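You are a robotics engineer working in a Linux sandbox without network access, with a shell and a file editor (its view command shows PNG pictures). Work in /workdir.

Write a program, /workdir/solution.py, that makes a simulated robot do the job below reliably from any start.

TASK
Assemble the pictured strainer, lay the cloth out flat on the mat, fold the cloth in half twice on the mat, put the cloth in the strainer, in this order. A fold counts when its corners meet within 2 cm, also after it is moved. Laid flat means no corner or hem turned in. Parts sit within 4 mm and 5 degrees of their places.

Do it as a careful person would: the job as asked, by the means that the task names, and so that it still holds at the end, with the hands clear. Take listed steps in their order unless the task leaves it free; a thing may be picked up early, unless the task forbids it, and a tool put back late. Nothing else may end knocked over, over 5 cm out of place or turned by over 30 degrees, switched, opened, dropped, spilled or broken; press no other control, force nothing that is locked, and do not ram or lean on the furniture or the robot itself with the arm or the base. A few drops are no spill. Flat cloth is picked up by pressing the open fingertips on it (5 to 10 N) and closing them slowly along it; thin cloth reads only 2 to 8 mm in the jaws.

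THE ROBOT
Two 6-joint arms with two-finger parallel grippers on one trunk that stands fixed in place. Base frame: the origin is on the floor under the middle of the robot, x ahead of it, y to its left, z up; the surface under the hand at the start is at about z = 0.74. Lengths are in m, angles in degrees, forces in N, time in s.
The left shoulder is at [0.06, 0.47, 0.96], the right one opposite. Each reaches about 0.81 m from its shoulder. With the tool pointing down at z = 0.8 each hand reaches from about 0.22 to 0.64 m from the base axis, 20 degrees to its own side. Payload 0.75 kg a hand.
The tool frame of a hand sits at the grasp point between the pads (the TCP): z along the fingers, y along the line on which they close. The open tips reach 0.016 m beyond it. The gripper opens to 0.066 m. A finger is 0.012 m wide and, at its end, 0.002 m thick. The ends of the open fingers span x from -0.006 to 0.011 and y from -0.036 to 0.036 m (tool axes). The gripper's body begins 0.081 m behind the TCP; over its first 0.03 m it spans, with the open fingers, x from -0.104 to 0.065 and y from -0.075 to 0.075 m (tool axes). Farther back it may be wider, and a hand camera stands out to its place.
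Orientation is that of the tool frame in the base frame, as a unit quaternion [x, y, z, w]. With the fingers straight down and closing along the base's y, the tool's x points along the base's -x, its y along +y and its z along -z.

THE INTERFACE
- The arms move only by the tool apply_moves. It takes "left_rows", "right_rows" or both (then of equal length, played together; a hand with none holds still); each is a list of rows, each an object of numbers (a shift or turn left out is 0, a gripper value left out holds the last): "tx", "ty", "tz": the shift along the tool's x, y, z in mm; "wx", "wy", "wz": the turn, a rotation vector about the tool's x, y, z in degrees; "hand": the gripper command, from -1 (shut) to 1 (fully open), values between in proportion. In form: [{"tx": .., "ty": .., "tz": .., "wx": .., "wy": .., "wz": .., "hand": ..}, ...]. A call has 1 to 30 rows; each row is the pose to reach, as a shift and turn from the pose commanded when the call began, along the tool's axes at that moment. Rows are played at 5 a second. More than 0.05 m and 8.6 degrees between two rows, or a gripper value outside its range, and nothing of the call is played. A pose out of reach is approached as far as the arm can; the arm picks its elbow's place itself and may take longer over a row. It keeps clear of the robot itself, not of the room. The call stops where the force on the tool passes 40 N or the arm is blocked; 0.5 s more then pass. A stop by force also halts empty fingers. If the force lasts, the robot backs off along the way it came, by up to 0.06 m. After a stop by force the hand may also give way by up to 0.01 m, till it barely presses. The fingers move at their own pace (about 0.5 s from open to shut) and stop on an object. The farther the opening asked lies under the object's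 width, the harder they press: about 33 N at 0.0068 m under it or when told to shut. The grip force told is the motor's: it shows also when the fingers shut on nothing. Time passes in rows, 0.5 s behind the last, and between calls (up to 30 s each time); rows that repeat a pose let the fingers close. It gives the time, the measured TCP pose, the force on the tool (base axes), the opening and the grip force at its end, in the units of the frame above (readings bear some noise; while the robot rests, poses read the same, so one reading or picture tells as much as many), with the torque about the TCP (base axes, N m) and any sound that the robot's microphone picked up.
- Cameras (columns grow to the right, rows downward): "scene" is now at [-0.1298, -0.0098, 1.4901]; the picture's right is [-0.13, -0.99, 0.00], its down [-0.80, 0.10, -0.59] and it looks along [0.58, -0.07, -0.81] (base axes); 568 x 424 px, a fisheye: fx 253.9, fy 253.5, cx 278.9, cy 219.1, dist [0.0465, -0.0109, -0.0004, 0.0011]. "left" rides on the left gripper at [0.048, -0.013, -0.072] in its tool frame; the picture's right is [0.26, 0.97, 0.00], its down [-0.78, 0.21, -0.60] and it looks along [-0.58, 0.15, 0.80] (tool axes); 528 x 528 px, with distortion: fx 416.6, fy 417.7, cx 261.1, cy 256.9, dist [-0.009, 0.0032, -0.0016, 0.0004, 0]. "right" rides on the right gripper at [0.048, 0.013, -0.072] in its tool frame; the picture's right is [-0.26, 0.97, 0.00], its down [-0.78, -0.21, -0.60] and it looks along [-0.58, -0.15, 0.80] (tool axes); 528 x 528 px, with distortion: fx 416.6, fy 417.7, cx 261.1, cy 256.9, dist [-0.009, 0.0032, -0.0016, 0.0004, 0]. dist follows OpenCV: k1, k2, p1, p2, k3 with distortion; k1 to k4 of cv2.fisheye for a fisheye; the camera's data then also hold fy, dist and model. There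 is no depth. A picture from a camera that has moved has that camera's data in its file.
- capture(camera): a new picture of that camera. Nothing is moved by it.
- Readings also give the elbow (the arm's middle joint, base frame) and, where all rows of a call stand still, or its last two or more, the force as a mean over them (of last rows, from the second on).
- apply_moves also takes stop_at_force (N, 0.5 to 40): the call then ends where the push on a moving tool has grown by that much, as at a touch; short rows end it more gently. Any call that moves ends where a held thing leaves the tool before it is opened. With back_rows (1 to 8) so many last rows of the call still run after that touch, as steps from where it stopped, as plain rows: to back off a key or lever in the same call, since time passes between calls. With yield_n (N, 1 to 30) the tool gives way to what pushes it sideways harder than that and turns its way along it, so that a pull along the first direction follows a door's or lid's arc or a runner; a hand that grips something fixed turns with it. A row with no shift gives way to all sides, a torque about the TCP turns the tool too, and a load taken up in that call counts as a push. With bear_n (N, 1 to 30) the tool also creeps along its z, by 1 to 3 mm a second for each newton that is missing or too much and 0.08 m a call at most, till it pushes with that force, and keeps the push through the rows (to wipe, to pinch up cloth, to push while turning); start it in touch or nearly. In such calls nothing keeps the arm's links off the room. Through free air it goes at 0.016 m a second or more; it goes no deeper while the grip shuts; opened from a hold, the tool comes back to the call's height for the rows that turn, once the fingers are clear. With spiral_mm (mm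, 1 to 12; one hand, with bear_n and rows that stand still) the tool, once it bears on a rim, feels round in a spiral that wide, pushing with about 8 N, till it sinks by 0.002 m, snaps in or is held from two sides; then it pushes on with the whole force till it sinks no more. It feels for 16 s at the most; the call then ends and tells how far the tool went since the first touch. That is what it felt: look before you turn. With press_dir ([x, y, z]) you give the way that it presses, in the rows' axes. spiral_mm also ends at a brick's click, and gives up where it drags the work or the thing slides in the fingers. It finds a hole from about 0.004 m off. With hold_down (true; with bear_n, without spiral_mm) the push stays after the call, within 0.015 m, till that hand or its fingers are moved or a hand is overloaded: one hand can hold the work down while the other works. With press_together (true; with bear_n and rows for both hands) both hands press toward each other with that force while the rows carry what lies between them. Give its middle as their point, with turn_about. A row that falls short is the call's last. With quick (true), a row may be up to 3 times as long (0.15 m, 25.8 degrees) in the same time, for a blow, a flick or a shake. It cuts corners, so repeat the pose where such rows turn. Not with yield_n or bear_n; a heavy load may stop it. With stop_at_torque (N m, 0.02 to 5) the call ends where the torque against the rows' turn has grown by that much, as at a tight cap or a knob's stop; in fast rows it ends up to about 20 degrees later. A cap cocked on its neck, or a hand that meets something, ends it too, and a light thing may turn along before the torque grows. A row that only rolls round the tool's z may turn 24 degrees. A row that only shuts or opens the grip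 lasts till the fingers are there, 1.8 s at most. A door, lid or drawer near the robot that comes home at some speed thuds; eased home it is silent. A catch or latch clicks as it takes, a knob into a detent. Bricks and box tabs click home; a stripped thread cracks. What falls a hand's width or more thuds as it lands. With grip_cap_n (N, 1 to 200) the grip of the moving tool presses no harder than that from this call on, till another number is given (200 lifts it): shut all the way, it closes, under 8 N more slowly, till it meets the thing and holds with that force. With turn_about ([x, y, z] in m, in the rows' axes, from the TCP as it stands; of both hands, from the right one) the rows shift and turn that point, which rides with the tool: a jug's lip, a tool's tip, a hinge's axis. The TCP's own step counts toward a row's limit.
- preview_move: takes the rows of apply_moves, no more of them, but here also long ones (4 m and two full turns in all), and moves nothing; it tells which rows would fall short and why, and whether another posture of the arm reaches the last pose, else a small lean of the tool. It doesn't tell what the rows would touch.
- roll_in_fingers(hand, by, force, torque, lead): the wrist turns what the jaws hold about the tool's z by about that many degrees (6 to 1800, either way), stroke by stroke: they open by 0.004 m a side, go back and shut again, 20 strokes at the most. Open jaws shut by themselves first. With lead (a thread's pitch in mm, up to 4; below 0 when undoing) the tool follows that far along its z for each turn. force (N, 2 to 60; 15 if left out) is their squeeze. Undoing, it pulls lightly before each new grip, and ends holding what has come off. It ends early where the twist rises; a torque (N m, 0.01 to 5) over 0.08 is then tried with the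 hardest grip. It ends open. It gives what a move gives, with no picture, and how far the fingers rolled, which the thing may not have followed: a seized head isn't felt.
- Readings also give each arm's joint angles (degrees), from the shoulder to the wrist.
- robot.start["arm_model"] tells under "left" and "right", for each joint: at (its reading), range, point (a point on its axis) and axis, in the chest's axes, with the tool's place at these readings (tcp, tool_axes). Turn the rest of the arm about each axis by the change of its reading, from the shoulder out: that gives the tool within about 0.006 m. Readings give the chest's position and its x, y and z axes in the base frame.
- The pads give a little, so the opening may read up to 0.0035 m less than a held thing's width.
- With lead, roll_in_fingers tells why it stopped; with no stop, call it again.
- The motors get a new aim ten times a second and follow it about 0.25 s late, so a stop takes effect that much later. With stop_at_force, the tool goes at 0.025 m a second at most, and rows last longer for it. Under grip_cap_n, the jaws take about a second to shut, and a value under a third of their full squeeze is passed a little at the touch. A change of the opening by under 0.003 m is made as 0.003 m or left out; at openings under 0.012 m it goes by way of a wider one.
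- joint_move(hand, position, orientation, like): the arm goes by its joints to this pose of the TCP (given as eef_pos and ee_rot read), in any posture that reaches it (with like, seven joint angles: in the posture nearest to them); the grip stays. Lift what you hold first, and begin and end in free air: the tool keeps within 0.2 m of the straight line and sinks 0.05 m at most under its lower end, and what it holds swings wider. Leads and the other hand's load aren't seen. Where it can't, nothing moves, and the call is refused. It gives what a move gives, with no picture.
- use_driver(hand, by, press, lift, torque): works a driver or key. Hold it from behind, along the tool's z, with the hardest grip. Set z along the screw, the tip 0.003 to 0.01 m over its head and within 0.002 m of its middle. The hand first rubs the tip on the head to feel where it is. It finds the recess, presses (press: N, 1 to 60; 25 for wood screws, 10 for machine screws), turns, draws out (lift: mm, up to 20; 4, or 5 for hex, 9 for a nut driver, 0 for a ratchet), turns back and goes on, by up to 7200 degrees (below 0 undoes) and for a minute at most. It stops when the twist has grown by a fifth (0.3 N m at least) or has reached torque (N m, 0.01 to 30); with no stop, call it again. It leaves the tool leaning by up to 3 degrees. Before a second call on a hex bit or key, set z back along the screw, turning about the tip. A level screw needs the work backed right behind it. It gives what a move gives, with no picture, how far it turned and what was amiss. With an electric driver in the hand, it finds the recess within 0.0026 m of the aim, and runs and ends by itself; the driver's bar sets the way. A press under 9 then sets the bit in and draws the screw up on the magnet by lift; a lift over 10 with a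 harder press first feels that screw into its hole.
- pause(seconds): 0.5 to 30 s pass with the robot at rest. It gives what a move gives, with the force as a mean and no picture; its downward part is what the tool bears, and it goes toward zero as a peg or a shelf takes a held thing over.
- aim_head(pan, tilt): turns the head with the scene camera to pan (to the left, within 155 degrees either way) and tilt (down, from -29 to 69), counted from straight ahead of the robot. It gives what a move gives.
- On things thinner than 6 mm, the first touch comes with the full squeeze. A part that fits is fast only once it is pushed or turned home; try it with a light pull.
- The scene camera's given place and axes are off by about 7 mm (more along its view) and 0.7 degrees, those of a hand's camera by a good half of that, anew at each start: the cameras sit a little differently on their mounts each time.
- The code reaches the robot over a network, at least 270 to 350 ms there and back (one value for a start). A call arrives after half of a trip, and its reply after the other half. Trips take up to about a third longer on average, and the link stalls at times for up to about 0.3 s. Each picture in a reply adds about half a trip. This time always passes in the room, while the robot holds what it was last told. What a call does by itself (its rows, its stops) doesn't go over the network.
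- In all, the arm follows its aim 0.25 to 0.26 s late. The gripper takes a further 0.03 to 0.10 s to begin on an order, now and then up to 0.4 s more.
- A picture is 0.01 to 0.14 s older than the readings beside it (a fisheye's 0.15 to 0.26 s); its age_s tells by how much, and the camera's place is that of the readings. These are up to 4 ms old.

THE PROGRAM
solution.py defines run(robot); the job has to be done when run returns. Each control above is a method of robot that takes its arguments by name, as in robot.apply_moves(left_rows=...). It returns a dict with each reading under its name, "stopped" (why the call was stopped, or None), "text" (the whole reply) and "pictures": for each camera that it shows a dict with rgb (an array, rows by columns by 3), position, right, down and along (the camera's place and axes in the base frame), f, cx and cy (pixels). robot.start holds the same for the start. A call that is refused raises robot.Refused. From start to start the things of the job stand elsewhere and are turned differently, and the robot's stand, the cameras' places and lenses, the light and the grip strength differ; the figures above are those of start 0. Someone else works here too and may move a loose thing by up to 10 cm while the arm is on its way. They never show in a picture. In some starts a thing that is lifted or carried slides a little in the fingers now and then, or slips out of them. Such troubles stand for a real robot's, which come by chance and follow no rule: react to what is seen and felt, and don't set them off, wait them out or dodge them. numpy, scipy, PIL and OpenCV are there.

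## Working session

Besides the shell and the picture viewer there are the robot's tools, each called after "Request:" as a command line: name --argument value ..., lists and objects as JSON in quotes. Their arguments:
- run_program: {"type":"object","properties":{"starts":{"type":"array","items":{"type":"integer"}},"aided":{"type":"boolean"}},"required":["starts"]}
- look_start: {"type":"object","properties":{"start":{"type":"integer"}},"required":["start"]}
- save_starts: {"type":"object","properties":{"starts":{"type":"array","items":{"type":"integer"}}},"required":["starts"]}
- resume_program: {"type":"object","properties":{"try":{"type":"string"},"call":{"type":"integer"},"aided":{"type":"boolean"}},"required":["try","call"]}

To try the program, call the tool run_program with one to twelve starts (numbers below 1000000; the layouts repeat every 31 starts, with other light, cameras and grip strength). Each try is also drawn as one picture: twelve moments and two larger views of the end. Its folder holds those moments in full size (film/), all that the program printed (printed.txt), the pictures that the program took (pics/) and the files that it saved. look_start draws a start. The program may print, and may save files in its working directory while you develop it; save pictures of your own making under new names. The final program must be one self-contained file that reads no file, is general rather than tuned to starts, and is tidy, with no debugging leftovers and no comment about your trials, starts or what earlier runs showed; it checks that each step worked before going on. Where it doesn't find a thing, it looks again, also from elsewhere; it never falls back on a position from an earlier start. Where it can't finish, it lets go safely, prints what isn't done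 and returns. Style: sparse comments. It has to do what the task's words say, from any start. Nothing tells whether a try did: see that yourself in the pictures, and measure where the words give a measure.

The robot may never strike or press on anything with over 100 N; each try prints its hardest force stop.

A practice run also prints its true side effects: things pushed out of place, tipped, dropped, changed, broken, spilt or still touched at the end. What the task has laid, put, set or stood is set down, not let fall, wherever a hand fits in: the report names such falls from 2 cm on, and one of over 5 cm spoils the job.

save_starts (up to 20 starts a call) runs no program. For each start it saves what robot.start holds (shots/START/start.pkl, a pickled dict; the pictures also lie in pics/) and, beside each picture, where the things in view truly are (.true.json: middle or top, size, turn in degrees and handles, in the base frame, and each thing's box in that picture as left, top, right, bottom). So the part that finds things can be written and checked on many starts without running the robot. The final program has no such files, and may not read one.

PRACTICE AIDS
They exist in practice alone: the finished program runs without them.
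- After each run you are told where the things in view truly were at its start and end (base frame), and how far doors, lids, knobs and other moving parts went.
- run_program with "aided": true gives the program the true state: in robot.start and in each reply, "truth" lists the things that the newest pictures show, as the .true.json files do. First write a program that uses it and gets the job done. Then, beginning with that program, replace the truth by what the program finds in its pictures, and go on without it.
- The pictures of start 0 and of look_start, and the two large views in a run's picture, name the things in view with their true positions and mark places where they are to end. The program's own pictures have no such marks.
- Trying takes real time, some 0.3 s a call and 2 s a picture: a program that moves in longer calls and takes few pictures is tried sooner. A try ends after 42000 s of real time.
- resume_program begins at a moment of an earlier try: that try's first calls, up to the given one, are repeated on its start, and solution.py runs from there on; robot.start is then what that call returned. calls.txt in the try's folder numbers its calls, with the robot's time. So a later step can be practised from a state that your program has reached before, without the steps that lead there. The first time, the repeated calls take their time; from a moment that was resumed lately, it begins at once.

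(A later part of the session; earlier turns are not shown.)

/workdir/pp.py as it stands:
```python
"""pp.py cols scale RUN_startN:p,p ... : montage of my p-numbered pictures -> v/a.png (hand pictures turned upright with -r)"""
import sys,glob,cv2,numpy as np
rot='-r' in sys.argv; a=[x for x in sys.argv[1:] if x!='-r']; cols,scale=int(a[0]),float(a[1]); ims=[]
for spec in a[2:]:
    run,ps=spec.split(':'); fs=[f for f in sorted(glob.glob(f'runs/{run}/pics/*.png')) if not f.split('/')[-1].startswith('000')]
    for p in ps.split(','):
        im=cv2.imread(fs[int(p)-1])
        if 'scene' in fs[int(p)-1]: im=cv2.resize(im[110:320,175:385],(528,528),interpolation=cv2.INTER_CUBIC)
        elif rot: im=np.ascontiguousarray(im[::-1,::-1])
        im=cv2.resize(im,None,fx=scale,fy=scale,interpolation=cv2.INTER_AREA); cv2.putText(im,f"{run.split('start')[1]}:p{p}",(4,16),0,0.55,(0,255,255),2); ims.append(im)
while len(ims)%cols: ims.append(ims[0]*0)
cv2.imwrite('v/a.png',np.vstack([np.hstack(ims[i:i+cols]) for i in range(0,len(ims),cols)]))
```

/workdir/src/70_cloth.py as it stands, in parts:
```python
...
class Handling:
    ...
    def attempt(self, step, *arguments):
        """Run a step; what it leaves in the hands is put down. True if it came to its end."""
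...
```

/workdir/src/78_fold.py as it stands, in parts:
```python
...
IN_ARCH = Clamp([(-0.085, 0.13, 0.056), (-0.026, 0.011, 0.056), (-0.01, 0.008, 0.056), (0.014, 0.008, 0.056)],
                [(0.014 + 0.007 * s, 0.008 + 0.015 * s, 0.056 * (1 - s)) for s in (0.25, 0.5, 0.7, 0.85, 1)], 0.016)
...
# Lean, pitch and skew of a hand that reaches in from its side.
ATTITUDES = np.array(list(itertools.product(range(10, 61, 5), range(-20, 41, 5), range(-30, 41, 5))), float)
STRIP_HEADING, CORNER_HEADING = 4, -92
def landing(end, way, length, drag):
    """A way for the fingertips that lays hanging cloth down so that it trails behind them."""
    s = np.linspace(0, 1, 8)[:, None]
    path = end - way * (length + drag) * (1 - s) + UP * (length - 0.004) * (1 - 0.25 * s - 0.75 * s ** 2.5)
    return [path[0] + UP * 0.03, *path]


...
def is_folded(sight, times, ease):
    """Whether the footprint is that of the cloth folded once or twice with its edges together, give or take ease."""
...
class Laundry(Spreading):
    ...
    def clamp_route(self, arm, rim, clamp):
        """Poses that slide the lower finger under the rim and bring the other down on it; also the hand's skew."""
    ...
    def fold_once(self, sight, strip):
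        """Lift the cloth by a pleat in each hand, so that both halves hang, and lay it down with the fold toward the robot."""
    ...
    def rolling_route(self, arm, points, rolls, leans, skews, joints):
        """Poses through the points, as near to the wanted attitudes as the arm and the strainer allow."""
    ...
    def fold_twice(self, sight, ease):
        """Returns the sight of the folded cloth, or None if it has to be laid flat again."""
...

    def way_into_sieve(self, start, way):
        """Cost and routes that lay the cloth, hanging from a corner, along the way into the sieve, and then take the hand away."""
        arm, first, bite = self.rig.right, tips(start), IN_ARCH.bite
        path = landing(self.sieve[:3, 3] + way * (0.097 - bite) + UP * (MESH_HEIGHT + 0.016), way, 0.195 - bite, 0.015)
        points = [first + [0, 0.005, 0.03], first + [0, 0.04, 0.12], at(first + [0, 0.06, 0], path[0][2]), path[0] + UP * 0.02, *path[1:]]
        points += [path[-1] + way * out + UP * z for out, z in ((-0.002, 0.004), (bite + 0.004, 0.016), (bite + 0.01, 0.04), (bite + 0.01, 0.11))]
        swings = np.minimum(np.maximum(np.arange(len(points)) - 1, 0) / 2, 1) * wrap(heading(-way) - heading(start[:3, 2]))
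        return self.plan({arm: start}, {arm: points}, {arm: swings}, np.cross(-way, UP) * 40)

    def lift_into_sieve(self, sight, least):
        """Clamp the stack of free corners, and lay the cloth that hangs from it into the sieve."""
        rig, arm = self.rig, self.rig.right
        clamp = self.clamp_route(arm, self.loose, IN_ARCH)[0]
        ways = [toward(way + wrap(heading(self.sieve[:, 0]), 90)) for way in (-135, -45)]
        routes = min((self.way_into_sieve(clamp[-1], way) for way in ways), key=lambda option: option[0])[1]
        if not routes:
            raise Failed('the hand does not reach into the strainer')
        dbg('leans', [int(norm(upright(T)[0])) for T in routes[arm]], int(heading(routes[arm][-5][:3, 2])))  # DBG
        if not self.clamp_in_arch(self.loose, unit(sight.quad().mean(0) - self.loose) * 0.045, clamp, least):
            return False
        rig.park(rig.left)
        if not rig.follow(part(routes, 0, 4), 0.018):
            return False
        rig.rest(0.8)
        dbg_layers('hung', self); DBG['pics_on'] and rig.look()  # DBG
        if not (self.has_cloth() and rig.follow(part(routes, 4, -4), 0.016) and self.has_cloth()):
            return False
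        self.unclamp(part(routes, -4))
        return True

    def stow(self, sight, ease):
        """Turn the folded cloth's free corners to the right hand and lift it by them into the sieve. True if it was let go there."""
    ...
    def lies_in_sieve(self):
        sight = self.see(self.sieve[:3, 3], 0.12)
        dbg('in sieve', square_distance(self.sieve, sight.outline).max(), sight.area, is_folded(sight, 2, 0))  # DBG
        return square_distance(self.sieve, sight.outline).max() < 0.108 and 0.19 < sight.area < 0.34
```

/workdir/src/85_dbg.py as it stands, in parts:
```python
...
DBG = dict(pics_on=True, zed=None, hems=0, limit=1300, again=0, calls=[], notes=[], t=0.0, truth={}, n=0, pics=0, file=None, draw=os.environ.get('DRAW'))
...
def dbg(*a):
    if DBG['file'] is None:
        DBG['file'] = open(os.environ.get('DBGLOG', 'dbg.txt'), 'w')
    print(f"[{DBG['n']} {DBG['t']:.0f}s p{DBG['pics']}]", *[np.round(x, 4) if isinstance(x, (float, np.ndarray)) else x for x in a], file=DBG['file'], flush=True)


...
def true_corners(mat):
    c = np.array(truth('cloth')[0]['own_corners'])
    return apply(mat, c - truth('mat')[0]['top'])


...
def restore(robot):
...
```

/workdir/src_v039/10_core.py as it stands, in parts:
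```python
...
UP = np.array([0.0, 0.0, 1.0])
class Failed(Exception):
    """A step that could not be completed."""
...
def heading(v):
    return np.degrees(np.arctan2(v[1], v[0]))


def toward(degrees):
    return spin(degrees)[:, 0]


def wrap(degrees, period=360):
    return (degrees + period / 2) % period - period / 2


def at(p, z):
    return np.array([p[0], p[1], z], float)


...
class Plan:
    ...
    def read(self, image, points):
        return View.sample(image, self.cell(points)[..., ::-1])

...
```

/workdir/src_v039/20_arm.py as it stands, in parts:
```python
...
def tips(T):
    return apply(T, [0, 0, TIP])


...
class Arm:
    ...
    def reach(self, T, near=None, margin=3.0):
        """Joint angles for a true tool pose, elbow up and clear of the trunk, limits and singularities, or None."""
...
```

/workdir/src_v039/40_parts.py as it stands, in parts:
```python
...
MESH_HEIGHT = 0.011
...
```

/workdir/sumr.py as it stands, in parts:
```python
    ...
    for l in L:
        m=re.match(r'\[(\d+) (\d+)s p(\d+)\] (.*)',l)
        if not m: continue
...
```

```bash
cd /workdir && python3 - <<'E'
s=open('src/78_fold.py').read()
def rep(a,b,new):
    global s
    i=s.index(a); j=s.index(b,i); s=s[:i]+new+s[j:]
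s=s.replace("range(-30, 41, 5))), float)","range(-45, 46, 5))), float)")
rep("    def way_into_sieve(","        dbg('leans'",'''    def way_into_sieve(self, start, skew):
        """Poses that lay the cloth, hanging from a corner, along a diagonal of the sieve, and then take the hand away."""
        arm, first, bite = self.rig.right, tips(start), IN_ARCH.bite
        for way in (toward(way + wrap(heading(self.sieve[:, 0]), 90)) for way in (-45, -135)):
            path = landing(self.sieve[:3, 3] + way * (0.097 - bite) + UP * (MESH_HEIGHT + 0.016), way, 0.195 - bite, 0.015)
            points = [first + [0, 0.005, 0.03], first + [0, 0.04, 0.12], at(first + [0, 0.06, 0], path[0][2]), path[0] + UP * 0.02, *path[1:]]
            points += [path[-1] + way * out + UP * z for out, z in ((-0.002, 0.004), (bite + 0.004, 0.016), (bite + 0.01, 0.04), (bite + 0.01, 0.11))]
            skews = np.interp(range(len(points)), [1, 3], [skew, heading(-way) - 90])
            route = self.rolling_route(arm, points, 0 * skews, [50, 45] + [40] * (len(points) - 2), skews, arm.reach(start, margin=0))
            if route:
                return route
        raise Failed('the hand does not reach into the strainer')

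    def lift_into_sieve(self, sight, least):
        """Clamp the stack of free corners, and lay the cloth that hangs from it into the sieve."""
        rig, arm = self.rig, self.rig.right
        clamp, skew = self.clamp_route(arm, self.loose, IN_ARCH)
        routes = {arm: self.way_into_sieve(clamp[-1], skew)}
''')
open('src/78_fold.py','w').write(s)
E
cat > exp/a2.py <<'E'


def run(robot):
    rig, mat, sieve = restore(robot)
    work = Laundry(rig, mat, sieve)
    DBG['limit'] = DBG['t'] + 600
    c = true_corners(mat)
    order = np.argsort(c[:, 0])
    DBG['zed'] = [sorted(pair, key=lambda i: c[i, 2]) for pair in (order[:2], order[2:])]
    work.fold_once = lambda *a: True
    work.fold_once.__name__ = 'nothing'
    sight = work.fold_twice(None, 0.003)
    if sight and is_folded(sight, 2, 0.02):
        work.attempt(work.find_strainer)
        work.stow(sight, 0.006) and work.lies_in_sieve()
E
python3 build.py exp/a2.py 037_start4:384 037_start7:393 037_start15:341 037_start0:423 037_start13:530 && python3 dry8.py stow 2>&1 | cut -c1-200; grep -E "=====|clamp |turnover|arch |leans|no side" /tmp/dbg.txt | sed 's/\[0 0s p0\] //' | tr '\n' ';' | sed 's/=====/\n/g' | cut -c1-260
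```

```text
-0.05 stow True rows 153 cpu 0.6 {'jump': 0.143, 'gap': 0.02}
-0.05 stow_l True rows 153 cpu 0.6 {'jump': 0.161, 'gap': 0.019}
-0.05 stow_r True rows 151 cpu 0.6 {'jump': 0.121, 'gap': 0.015}
-0.05 stow_f True rows 151 cpu 0.6 {'jump': 0.135, 'gap': 0.019}
-0.05 stow_n True rows 152 cpu 0.6 {'jump': 0.15, 'gap': 0.018}
0 stow True rows 149 cpu 0.6 {'jump': 0.244, 'gap': 0.02}
0 stow_l True rows 148 cpu 0.6 {'jump': 0.244, 'gap': 0.019}
0 stow_r True rows 146 cpu 0.7 {'jump': 0.244, 'gap': 0.015}
0 stow_f True rows 147 cpu 0.6 {'jump': 0.244, 'gap': 0.019}
0 stow_n True rows 147 cpu 0.7 {'jump': 0.244, 'gap': 0.018}
0.05 stow True rows 149 cpu 0.6 {'jump': 0.198, 'gap': 0.02}
0.05 stow_l True rows 145 cpu 0.7 {'jump': 0.23, 'gap': 0.019}
0.05 stow_r True rows 144 cpu 0.6 {'jump': 0.229, 'gap': 0.015}
0.05 stow_f True rows 145 cpu 0.6 {'jump': 0.203, 'gap': 0.019}
0.05 stow_n True rows 146 cpu 0.6 {'jump': 0.193, 'gap': 0.018}
0.1 stow True rows 149 cpu 0.6 {'jump': 0.199, 'gap': 0.02}
0.1 stow_l True rows 143 cpu 0.6 {'jump': 0.241, 'gap': 0.019}
0.1 stow_r True rows 141 cpu 0.6 {'jump': 0.165, 'gap': 0.015}
0.1 stow_f True rows 142 cpu 0.6 {'jump': 0.216, 'gap': 0.019}
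0.1 stow_n True rows 144 cpu 0.6 {'jump': 0.215, 'gap': 0.018}

 -0.05 stow;clamp right 55 0 [ 0.3869 -0.0539  0.7646];leans [50, 45, 40, 40, 40, 40, 40, 40, 40, 40, 40, 29, 34, 40, 40, 40] 135;arch 31 [ 0.   0.8 -0.5];
 -0.05 stow_l;clamp right 55 0 [ 0.4048 -0.0329  0.7646];leans [50, 45, 40, 40, 40, 40, 40, 40, 40, 40, 40, 29, 34, 40, 40, 40] 135;arch 31 [-0.1  0.8 -0.5];
 -0.05 stow_r;clamp right 55 10 [ 0.3677 -0.0699  0.7646];leans [50, 45, 40, 40, 40, 40, 40, 40, 40, 40, 40, 29, 34, 40, 40, 40] 135;arch 31 [ 0.2  0.8 -0.5];
 -0.05 stow_f;clamp right 55 0 [ 0.4238 -0.0519  0.7646];leans [50, 45, 40, 40, 40, 40, 40, 40, 40, 40, 40, 29, 34, 40, 40, 40] 135;arch 31 [-0.1  0.8 -0.5];
 -0.05 stow_n;clamp right 55 0 [ 0.3489 -0.0509  0.7646];leans [50, 45, 40, 40, 40, 40, 40, 40, 40, 40, 40, 29, 34, 40, 40, 40] 135;arch 31 [ 0.2  0.8 -0.5];
 0 stow;clamp right 55 0 [ 0.3869 -0.0039  0.7646];leans [50, 45, 40, 40, 40, 40, 40, 40, 40, 40, 40, 29, 34, 40, 40, 40] 135;arch 31 [ 0.   0.8 -0.5];
 0 stow_l;clamp right 55 0 [0.4048 0.0171 0.7646];leans [50, 45, 40, 40, 40, 40, 40, 40, 40, 40, 40, 29, 34, 40, 40, 40] 135;arch 31 [-0.1  0.8 -0.5];
 0 stow_r;clamp right 55 10 [ 0.3677 -0.0199  0.7646];leans [50, 45, 40, 40, 40, 40, 40, 40, 40, 40, 40, 29, 34, 40, 40, 40] 135;arch 31 [ 0.2  0.8 -0.5];
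 0 stow_f;clamp right 55 0 [ 0.4238 -0.0019  0.7646];leans [50, 45, 40, 40, 40, 40, 40, 40, 40, 40, 40, 29, 34, 40, 40, 40] 135;arch 32 [-0.1  0.8 -0.5];
 0 stow_n;clamp right 55 0 [ 0.3489 -0.0009  0.7646];leans [50, 45, 40, 40, 40, 40, 40, 40, 40, 40, 40, 29, 34, 40, 40, 40] 135;arch 32 [ 0.2  0.8 -0.5];
 0.05 stow;clamp right 55 0 [0.3869 0.0461 0.7646];leans [50, 45, 40, 40, 40, 40, 40, 40, 40, 40, 40, 29, 34, 40, 40, 40] 135;arch 31 [ 0.   0.8 -0.5];
 0.05 stow_l;clamp right 55 0 [0.4048 0.0671 0.7646];leans [50, 45, 45, 40, 40, 40, 40, 40, 40, 40, 40, 29, 34, 40, 40, 40] 135;arch 32 [-0.1  0.8 -0.5];
 0.05 stow_r;clamp right 55 10 [0.3677 0.0301 0.7646];leans [50, 45, 40, 40, 40, 40, 40, 40, 40, 40, 40, 29, 34, 40, 40, 40] 135;arch 32 [ 0.2  0.8 -0.5];
 0.05 stow_f;clamp right 55 0 [0.4238 0.0481 0.7646];leans [50, 45, 45, 40, 40, 40, 40, 40, 40, 40, 40, 29, 34, 40, 40, 40] 135;arch 32 [-0.1  0.8 -0.5];
 0.05 stow_n;clamp right 55 0 [0.3489 0.0491 0.7646];leans [50, 45, 40, 40, 40, 40, 40, 40, 40, 40, 40, 29, 34, 40, 40, 40] 135;arch 32 [ 0.2  0.8 -0.5];
 0.1 stow;clamp right 55 0 [0.3869 0.0961 0.7646];leans [50, 45, 50, 40, 40, 40, 40, 40, 40, 40, 40, 29, 34, 40, 40, 40] 135;arch 32 [ 0.   0.8 -0.5];
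 0.1 stow_l;clamp right 55 0 [0.4048 0.1171 0.7646];leans [50, 45, 55, 40, 40, 40, 40, 40, 40, 40, 40, 29, 34, 40, 40, 40] 135;arch 32 [-0.1  0.8 -0.5];
 0.1 stow_r;clamp right 55 10 [0.3677 0.0801 0.7646];leans [50, 45, 45, 40, 40, 40, 40, 40, 40, 40, 40, 29, 34, 40, 40, 40] 135;arch 32 [ 0.2  0.8 -0.5];
 0.1 stow_f;clamp right 55 0 [0.4238 0.0981 0.7646];leans [50, 45, 54, 40, 40, 40, 40, 40, 40, 40, 40, 29, 34, 40, 40, 40] 135;arch 32 [-0.1  0.8 -0.5];
 0.1 stow_n;clamp right 55 0 [0.3489 0.0991 0.7646];leans [50, 45, 45, 40, 40, 40, 40, 40, 40, 40, 40, 29, 34, 40, 40, 40] 135;arch 32 [ 0.2  0.8 -0.5];
```

Request:
resume_program --try "037_start15" --call 341 --aided true

```text
start 15: the program ran to its end; ended at 865 s after 121 calls; force stops 0; side effects: none; picture: runs/041_start15/film.png
truly, at the start (base frame, m): bearer rail middle [0.557, -0.347, 0.757], turned -93.0 degrees; bearer rail middle [0.614, -0.312, 0.757], turned -91.0 degrees; bearer rail middle [0.648, -0.32, 0.757], turned -90.0 degrees; strainer middle [0.375, 0.356, 0.758], turned -86.0 degrees; cloth middle [0.566, 0.329, 0.757], its own corners [[0.644, 0.415, 0.741], [0.633, 0.318, 0.746], [0.521, 0.264, 0.741], [0.547, 0.348, 0.784]], 30% lying open; mat top [0.453, 0.0, 0.744], turned 90.0 degrees; strain sieve top [0.375, 0.356, 0.751], turned -86.0 degrees; stoneware dish middle [0.398, -0.325, 0.765], turned -90.0 degrees
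truly, at the end (base frame, m): bearer rail middle [0.322, -0.325, 0.791], turned -90.0 degrees; bearer rail middle [0.398, -0.324, 0.791], turned -90.0 degrees; bearer rail middle [0.473, -0.324, 0.791], turned -90.0 degrees; strainer middle [0.398, -0.324, 0.809], turned -90.0 degrees; cloth middle [0.4, -0.323, 0.811], its own corners [[0.463, -0.404, 0.814], [0.446, -0.399, 0.828], [0.475, -0.386, 0.82], [0.331, -0.255, 0.806]], 27% lying open; mat top [0.453, 0.0, 0.744], turned 90.0 degrees; strain sieve top [0.398, -0.324, 0.802], turned -90.0 degrees; stoneware dish middle [0.398, -0.325, 0.765], turned -90.0 degrees
```

```bash
cd /workdir && cat > lg.sh <<'E'
#!/bin/bash
sed 's/np.float64//g' runs/$1/dbg.txt | grep -v "drawn\|\] Z D\|creep\|\] draw \|^\[[^]]*\] cpu" | cut -c1-${2:-200}
E
chmod +x lg.sh; ./lg.sh 041_start15
```

```text
[1 660s p0] restored 15
[1 660s p0] STEP nothing
[1 660s p0] DONE run True [65.7, 65.7]
[9 667s p4] Z seen held [-6, 8, 22] free [-7, 0, 14] h-f [-272, -33, 0] h [-20, -25] z [1, 15, 19, -3] most 280 [65.7, 65.7]
[9 667s p4] folded? 1 0.5156 [129. 284. 136. 277.] 0.0072
[9 667s p4] strip errors [ 4.7 -5.1  0. ] -3.5932
[9 667s p4] STEP fold_again
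[9 667s p4] clamp left 55 0 [0.2773 0.0818 0.7546]
[9 667s p4] turnover left 180 -95 50
[9 667s p4] clamp right 55 0 [ 0.2741 -0.0061  0.7646]
[9 667s p4] turnover right 180 90 54
[9 667s p4] arch 36 [ 0.6  0.5 -0.6]
[15 680s p4] pressed [('left', array([ 3.1, -0.1,  3.2, -0. , -1.5, -1.1]), [-1.0, 1.6, 16.4], array([ 0.6,  0.5, -0.6]), 36)]
[16 682s p4] pinched [('left', 0.0217, array([3. , 0.8, 3.2]))] [52]
[16 682s p4] Z arched held [-12, 13, 30] free [-8, 0, 14] h-f [-249, -29, 7] h [-9, -30] z [1, 15, 30, 0] most 261 [21.7, 55.9]
[25 693s p5] Z under held [-11, 14, 29] free [-8, 1, 14] h-f [-250, -28, 8] h [-10, -29] z [1, 15, 30, 1] most 261 [22.4, 55.9]
[27 696s p6] Z clamped held [-6, 10, 37] free [-8, 1, 14] h-f [-246, -31, 10] h [-6, -32] z [1, 15, 36, -1] most 256 [22.4, 1.9]
[27 696s p6] bite right [[-3, 1, -26], [-9, -35, -13]]
[30 701s p7] Z handed held [-2, 9, 37] free [-7, 0, 14] h-f [-250, -32, 8] h [-9, -32] z [1, 15, 35, -2] most 257 [31.5, 1.9]
[42 720s p7] Z under held [-2, 8, 35] free [-7, 0, 14] h-f [-250, -33, 8] h [-9, -33] z [1, 15, 33, -2] most 257 [49.4, 1.9]
[44 722s p8] Z clamped held [2, 7, 36] free [-8, 0, 14] h-f [-252, -32, 7] h [-11, -32] z [1, 15, 33, -3] most 259 [2.3, 1.9]
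[44 722s p8] bite left []
[49 734s p9] Z laid held [118, -116, 21] free [-7, 0, 12] h-f [-59, 66, 15] h [174, 61] z [1, 13, 33, 12] most 174 [2.3, 1.9]
[51 736s p10] Z opened held [137, -104, -6] free [-7, 2, 14] h-f [-52, 72, 4] h [182, 68] z [1, 15, 9, 15] most 176 [15.6, 15.6]
[52 738s p10] Z left held [138, -104, -7] free [-7, 2, 14] h-f [-51, 72, 4] h [182, 68] z [1, 15, 8, 15] most 176 [15.6, 15.6]
[53 740s p10] Z released held [138, -104, -7] free [-7, 2, 14] h-f [-51, 72, 4] h [182, 68] z [1, 15, 8, 15] most 176 [15.6, 15.6]
[53 740s p10] DONE run True [15.6, 15.6]
[56 746s p12] Z seen held [138, -104, -7] free [-7, 2, 14] h-f [-51, 72, 4] h [182, 68] z [1, 15, 8, 15] most 176 [65.7, 66.1]
[56 746s p12] folded? 1 0.2809 [138. 138. 152. 140.] 0.0116
[56 746s p12] STEP pat
[64 762s p12] pressed [('right', array([ 1.2,  1. ,  3. ,  0.2, -0.3,  0.2]), [-3.1, -2.9, 5.2], array([-0.7, -0.6, -0.4]), 24)]
[65 764s p12] pinched [('right', 0.0, array([0.9, 0.2, 3.7]))] [0]
[66 767s p12] DONE run True [65.7, 0.0]
[69 771s p14] Z seen held [132, -111, -9] free [-7, 3, 14] h-f [-47, 75, 2] h [183, 64] z [1, 15, 6, 15] most 176 [65.7, 66.1]
[69 771s p14] folded? 2 0.2776 [138. 141. 151. 138.] 0.0123
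[69 771s p14] STEP find_strainer
[71 775s p15] sieve 0.8664586 0.6618 [ 0.4057 -0.3228  0.791 ] 0.1483 [{'name': 'strainer', 'centre': [0.398, -0.324, 0.809], 'size': [0.216, 0.216, 0.036], 'yaw': -90.0, 'tilt': 0, 'foot_top_z': [0.7
[71 775s p15] strainer [ 1.4 -0.3 -0.  -0.   0.   0.2]
[71 775s p15] DONE run True [65.7, 66.1]
[71 775s p15] folded? 2 0.2776 [138. 141. 151. 138.] 0.0123
[71 775s p15] packet errors [-76.3   3.6  -1. ] -41.6676
[71 775s p15] STEP slide
[71 775s p15] slide left 0 [0.4663 0.0701 0.745 ] [0.39   0.0737 0.744 ] -41.6676
[83 797s p15] DONE run True [65.7, 66.1]
[87 801s p17] Z seen held [46, -167, -8] free [-5, 6, 14] h-f [3, 88, 3] h [107, 64] z [1, 15, 7, 15] most 177 [65.7, 66.1]
[87 801s p17] folded? 2 0.2823 [144. 143. 150. 137.] 0.0126
[87 801s p17] packet errors [-3.3  3.3 -1. ] -7.4324
[87 801s p17] STEP lift_into_sieve
[87 801s p17] clamp right 55 0 [ 0.4032 -0.0117  0.7646]
[87 801s p17] leans [50, 45, 40, 40, 40, 40, 40, 40, 40, 40, 40, 29, 34, 40, 40, 40] 135
[87 801s p17] arch 32 [-0.1  0.8 -0.5]
[92 812s p17] pressed [('left', array([ 3. , -0.5,  4. , -0.2, -0.7, -0.3]), [-0.8, 1.1, 11.8], array([-0.1,  0.8, -0.5]), 32)]
[93 814s p17] pinched [('left', 0.0239, array([ 0.9, -0.8,  4.1]))] [52]
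[93 814s p17] Z arched held [41, -164, 2] free [-3, 13, 15] h-f [6, 82, 1] h [112, 55] z [8, 23, 18, 16] most 171 [23.9, 55.9]
[102 824s p18] Z under held [41, -164, 2] free [0, 13, 12] h-f [9, 79, -2] h [112, 55] z [13, 25, 18, 16] most 169 [24.3, 55.9]
[104 827s p19] Z clamped held [37, -163, 10] free [2, 15, 5] h-f [10, 68, -7] h [110, 56] z [26, 31, 26, 16] most 167 [24.3, 3.0]
[104 827s p19] bite right [[17, 0, -9], [15, 13, 0], [-12, -3, -14]]
[107 832s p20] Z handed held [38, -166, 11] free [-1, 13, 6] h-f [12, 70, -8] h [109, 56] z [25, 31, 26, 15] most 170 [32.3, 3.0]
[111 846s p20] Z hung held [30, -52, 187] free [-9, 7, 3] h-f [18, 29, -89] h [37, -221] z [307, 310, 313, 126] most 196 [66.1, 3.0]
[113 852s p21] Z laid held [137, -124, 27] free [-8, 15, 1] h-f [-41, 73, -9] h [122, -317] z [84, 85, 89, 62] most 186 [66.1, 3.0]
[115 855s p22] Z opened held [141, -128, 24] free [-10, 9, 5] h-f [-45, 77, -13] h [123, -319] z [85, 90, 86, 62] most 191 [66.1, 15.6]
[116 857s p22] Z left held [144, -131, 14] free [-17, 5, 14] h-f [-51, 81, -8] h [125, -320] z [70, 84, 76, 62] most 199 [66.1, 15.6]
[117 859s p22] Z released held [144, -131, 14] free [-17, 5, 14] h-f [-51, 81, -8] h [125, -320] z [70, 84, 76, 62] most 199 [66.1, 15.6]
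[117 859s p22] DONE run True [66.1, 15.6]
[121 864s p24] Z seen held [144, -131, 14] free [-17, 5, 14] h-f [-51, 81, -8] h [125, -320] z [70, 84, 76, 62] most 199 [66.1, 65.7]
[121 864s p24] folded? 2 0.2995 [137. 145. 152. 159.] 0.0097
[121 864s p24] in sieve 0.0869 0.2995 False
```

```bash
cd /workdir && ls runs/041_start15/pics | head -4; cat > pq.py <<'E'
"""pq.py cols scale RUN_startN:p,p ... : like pp.py, for resumed runs (counts from the end using the log)"""
import sys,glob,cv2,re,numpy as np
rot='-r' in sys.argv; a=[x for x in sys.argv[1:] if x!='-r']; cols,scale=int(a[0]),float(a[1]); ims=[]
for spec in a[2:]:
    run,ps=spec.split(':'); fs=sorted(glob.glob(f'runs/{run}/pics/*.png'),key=lambda f:int(f.split('/')[-1].split('_')[0]))
    total=int(re.findall(r' p(\d+)\]',open(f'runs/{run}/dbg.txt').read())[-1]); fs=fs[-total:]
    for p in ps.split(','):
        im=cv2.imread(fs[int(p)-1])
        if 'scene' in fs[int(p)-1]: im=cv2.resize(im[110:320,175:385],(528,528),interpolation=cv2.INTER_CUBIC)
        elif rot: im=np.ascontiguousarray(im[::-1,::-1])
        im=cv2.resize(im,None,fx=scale,fy=scale,interpolation=cv2.INTER_AREA); cv2.putText(im,f"{run.split('start')[1]}:p{p}",(4,16),0,0.55,(0,255,255),2); ims.append(im)
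while len(ims)%cols: ims.append(ims[0]*0)
cv2.imwrite('v/a.png',np.vstack([np.hstack(ims[i:i+cols]) for i in range(0,len(ims),cols)]))
E
python3 pq.py 4 0.75 041_start15:4,5,6,7,8,9,18,19
```

```text
388_right.json
388_right.png
394_left.json
394_left.png
```

View /workdir/v/a.png

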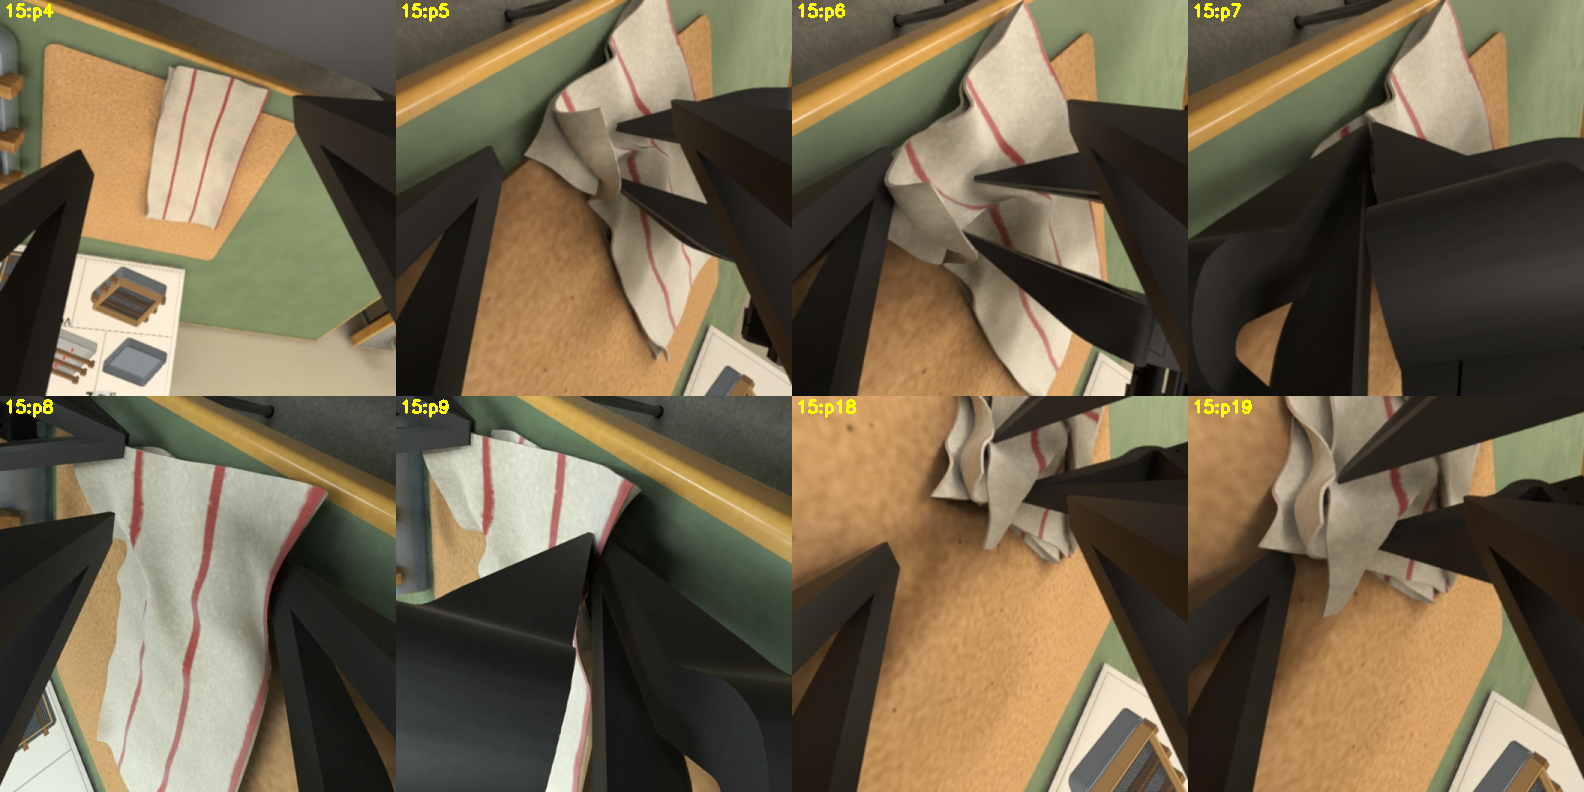

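```bash
cd /workdir && python3 - <<'E'
import cv2,glob,numpy as np
fs=sorted(glob.glob('runs/041_start15/pics/*.png'),key=lambda f:int(f.split('/')[-1].split('_')[0]))[-24:]
ims=[cv2.resize(cv2.imread(fs[p-1])[0:330,90:420],None,fx=2.3,fy=2.3,interpolation=cv2.INTER_CUBIC) for p in (5,6)]
cv2.imwrite('v/a.png',np.hstack(ims))
E
```

```text
(no output)
```

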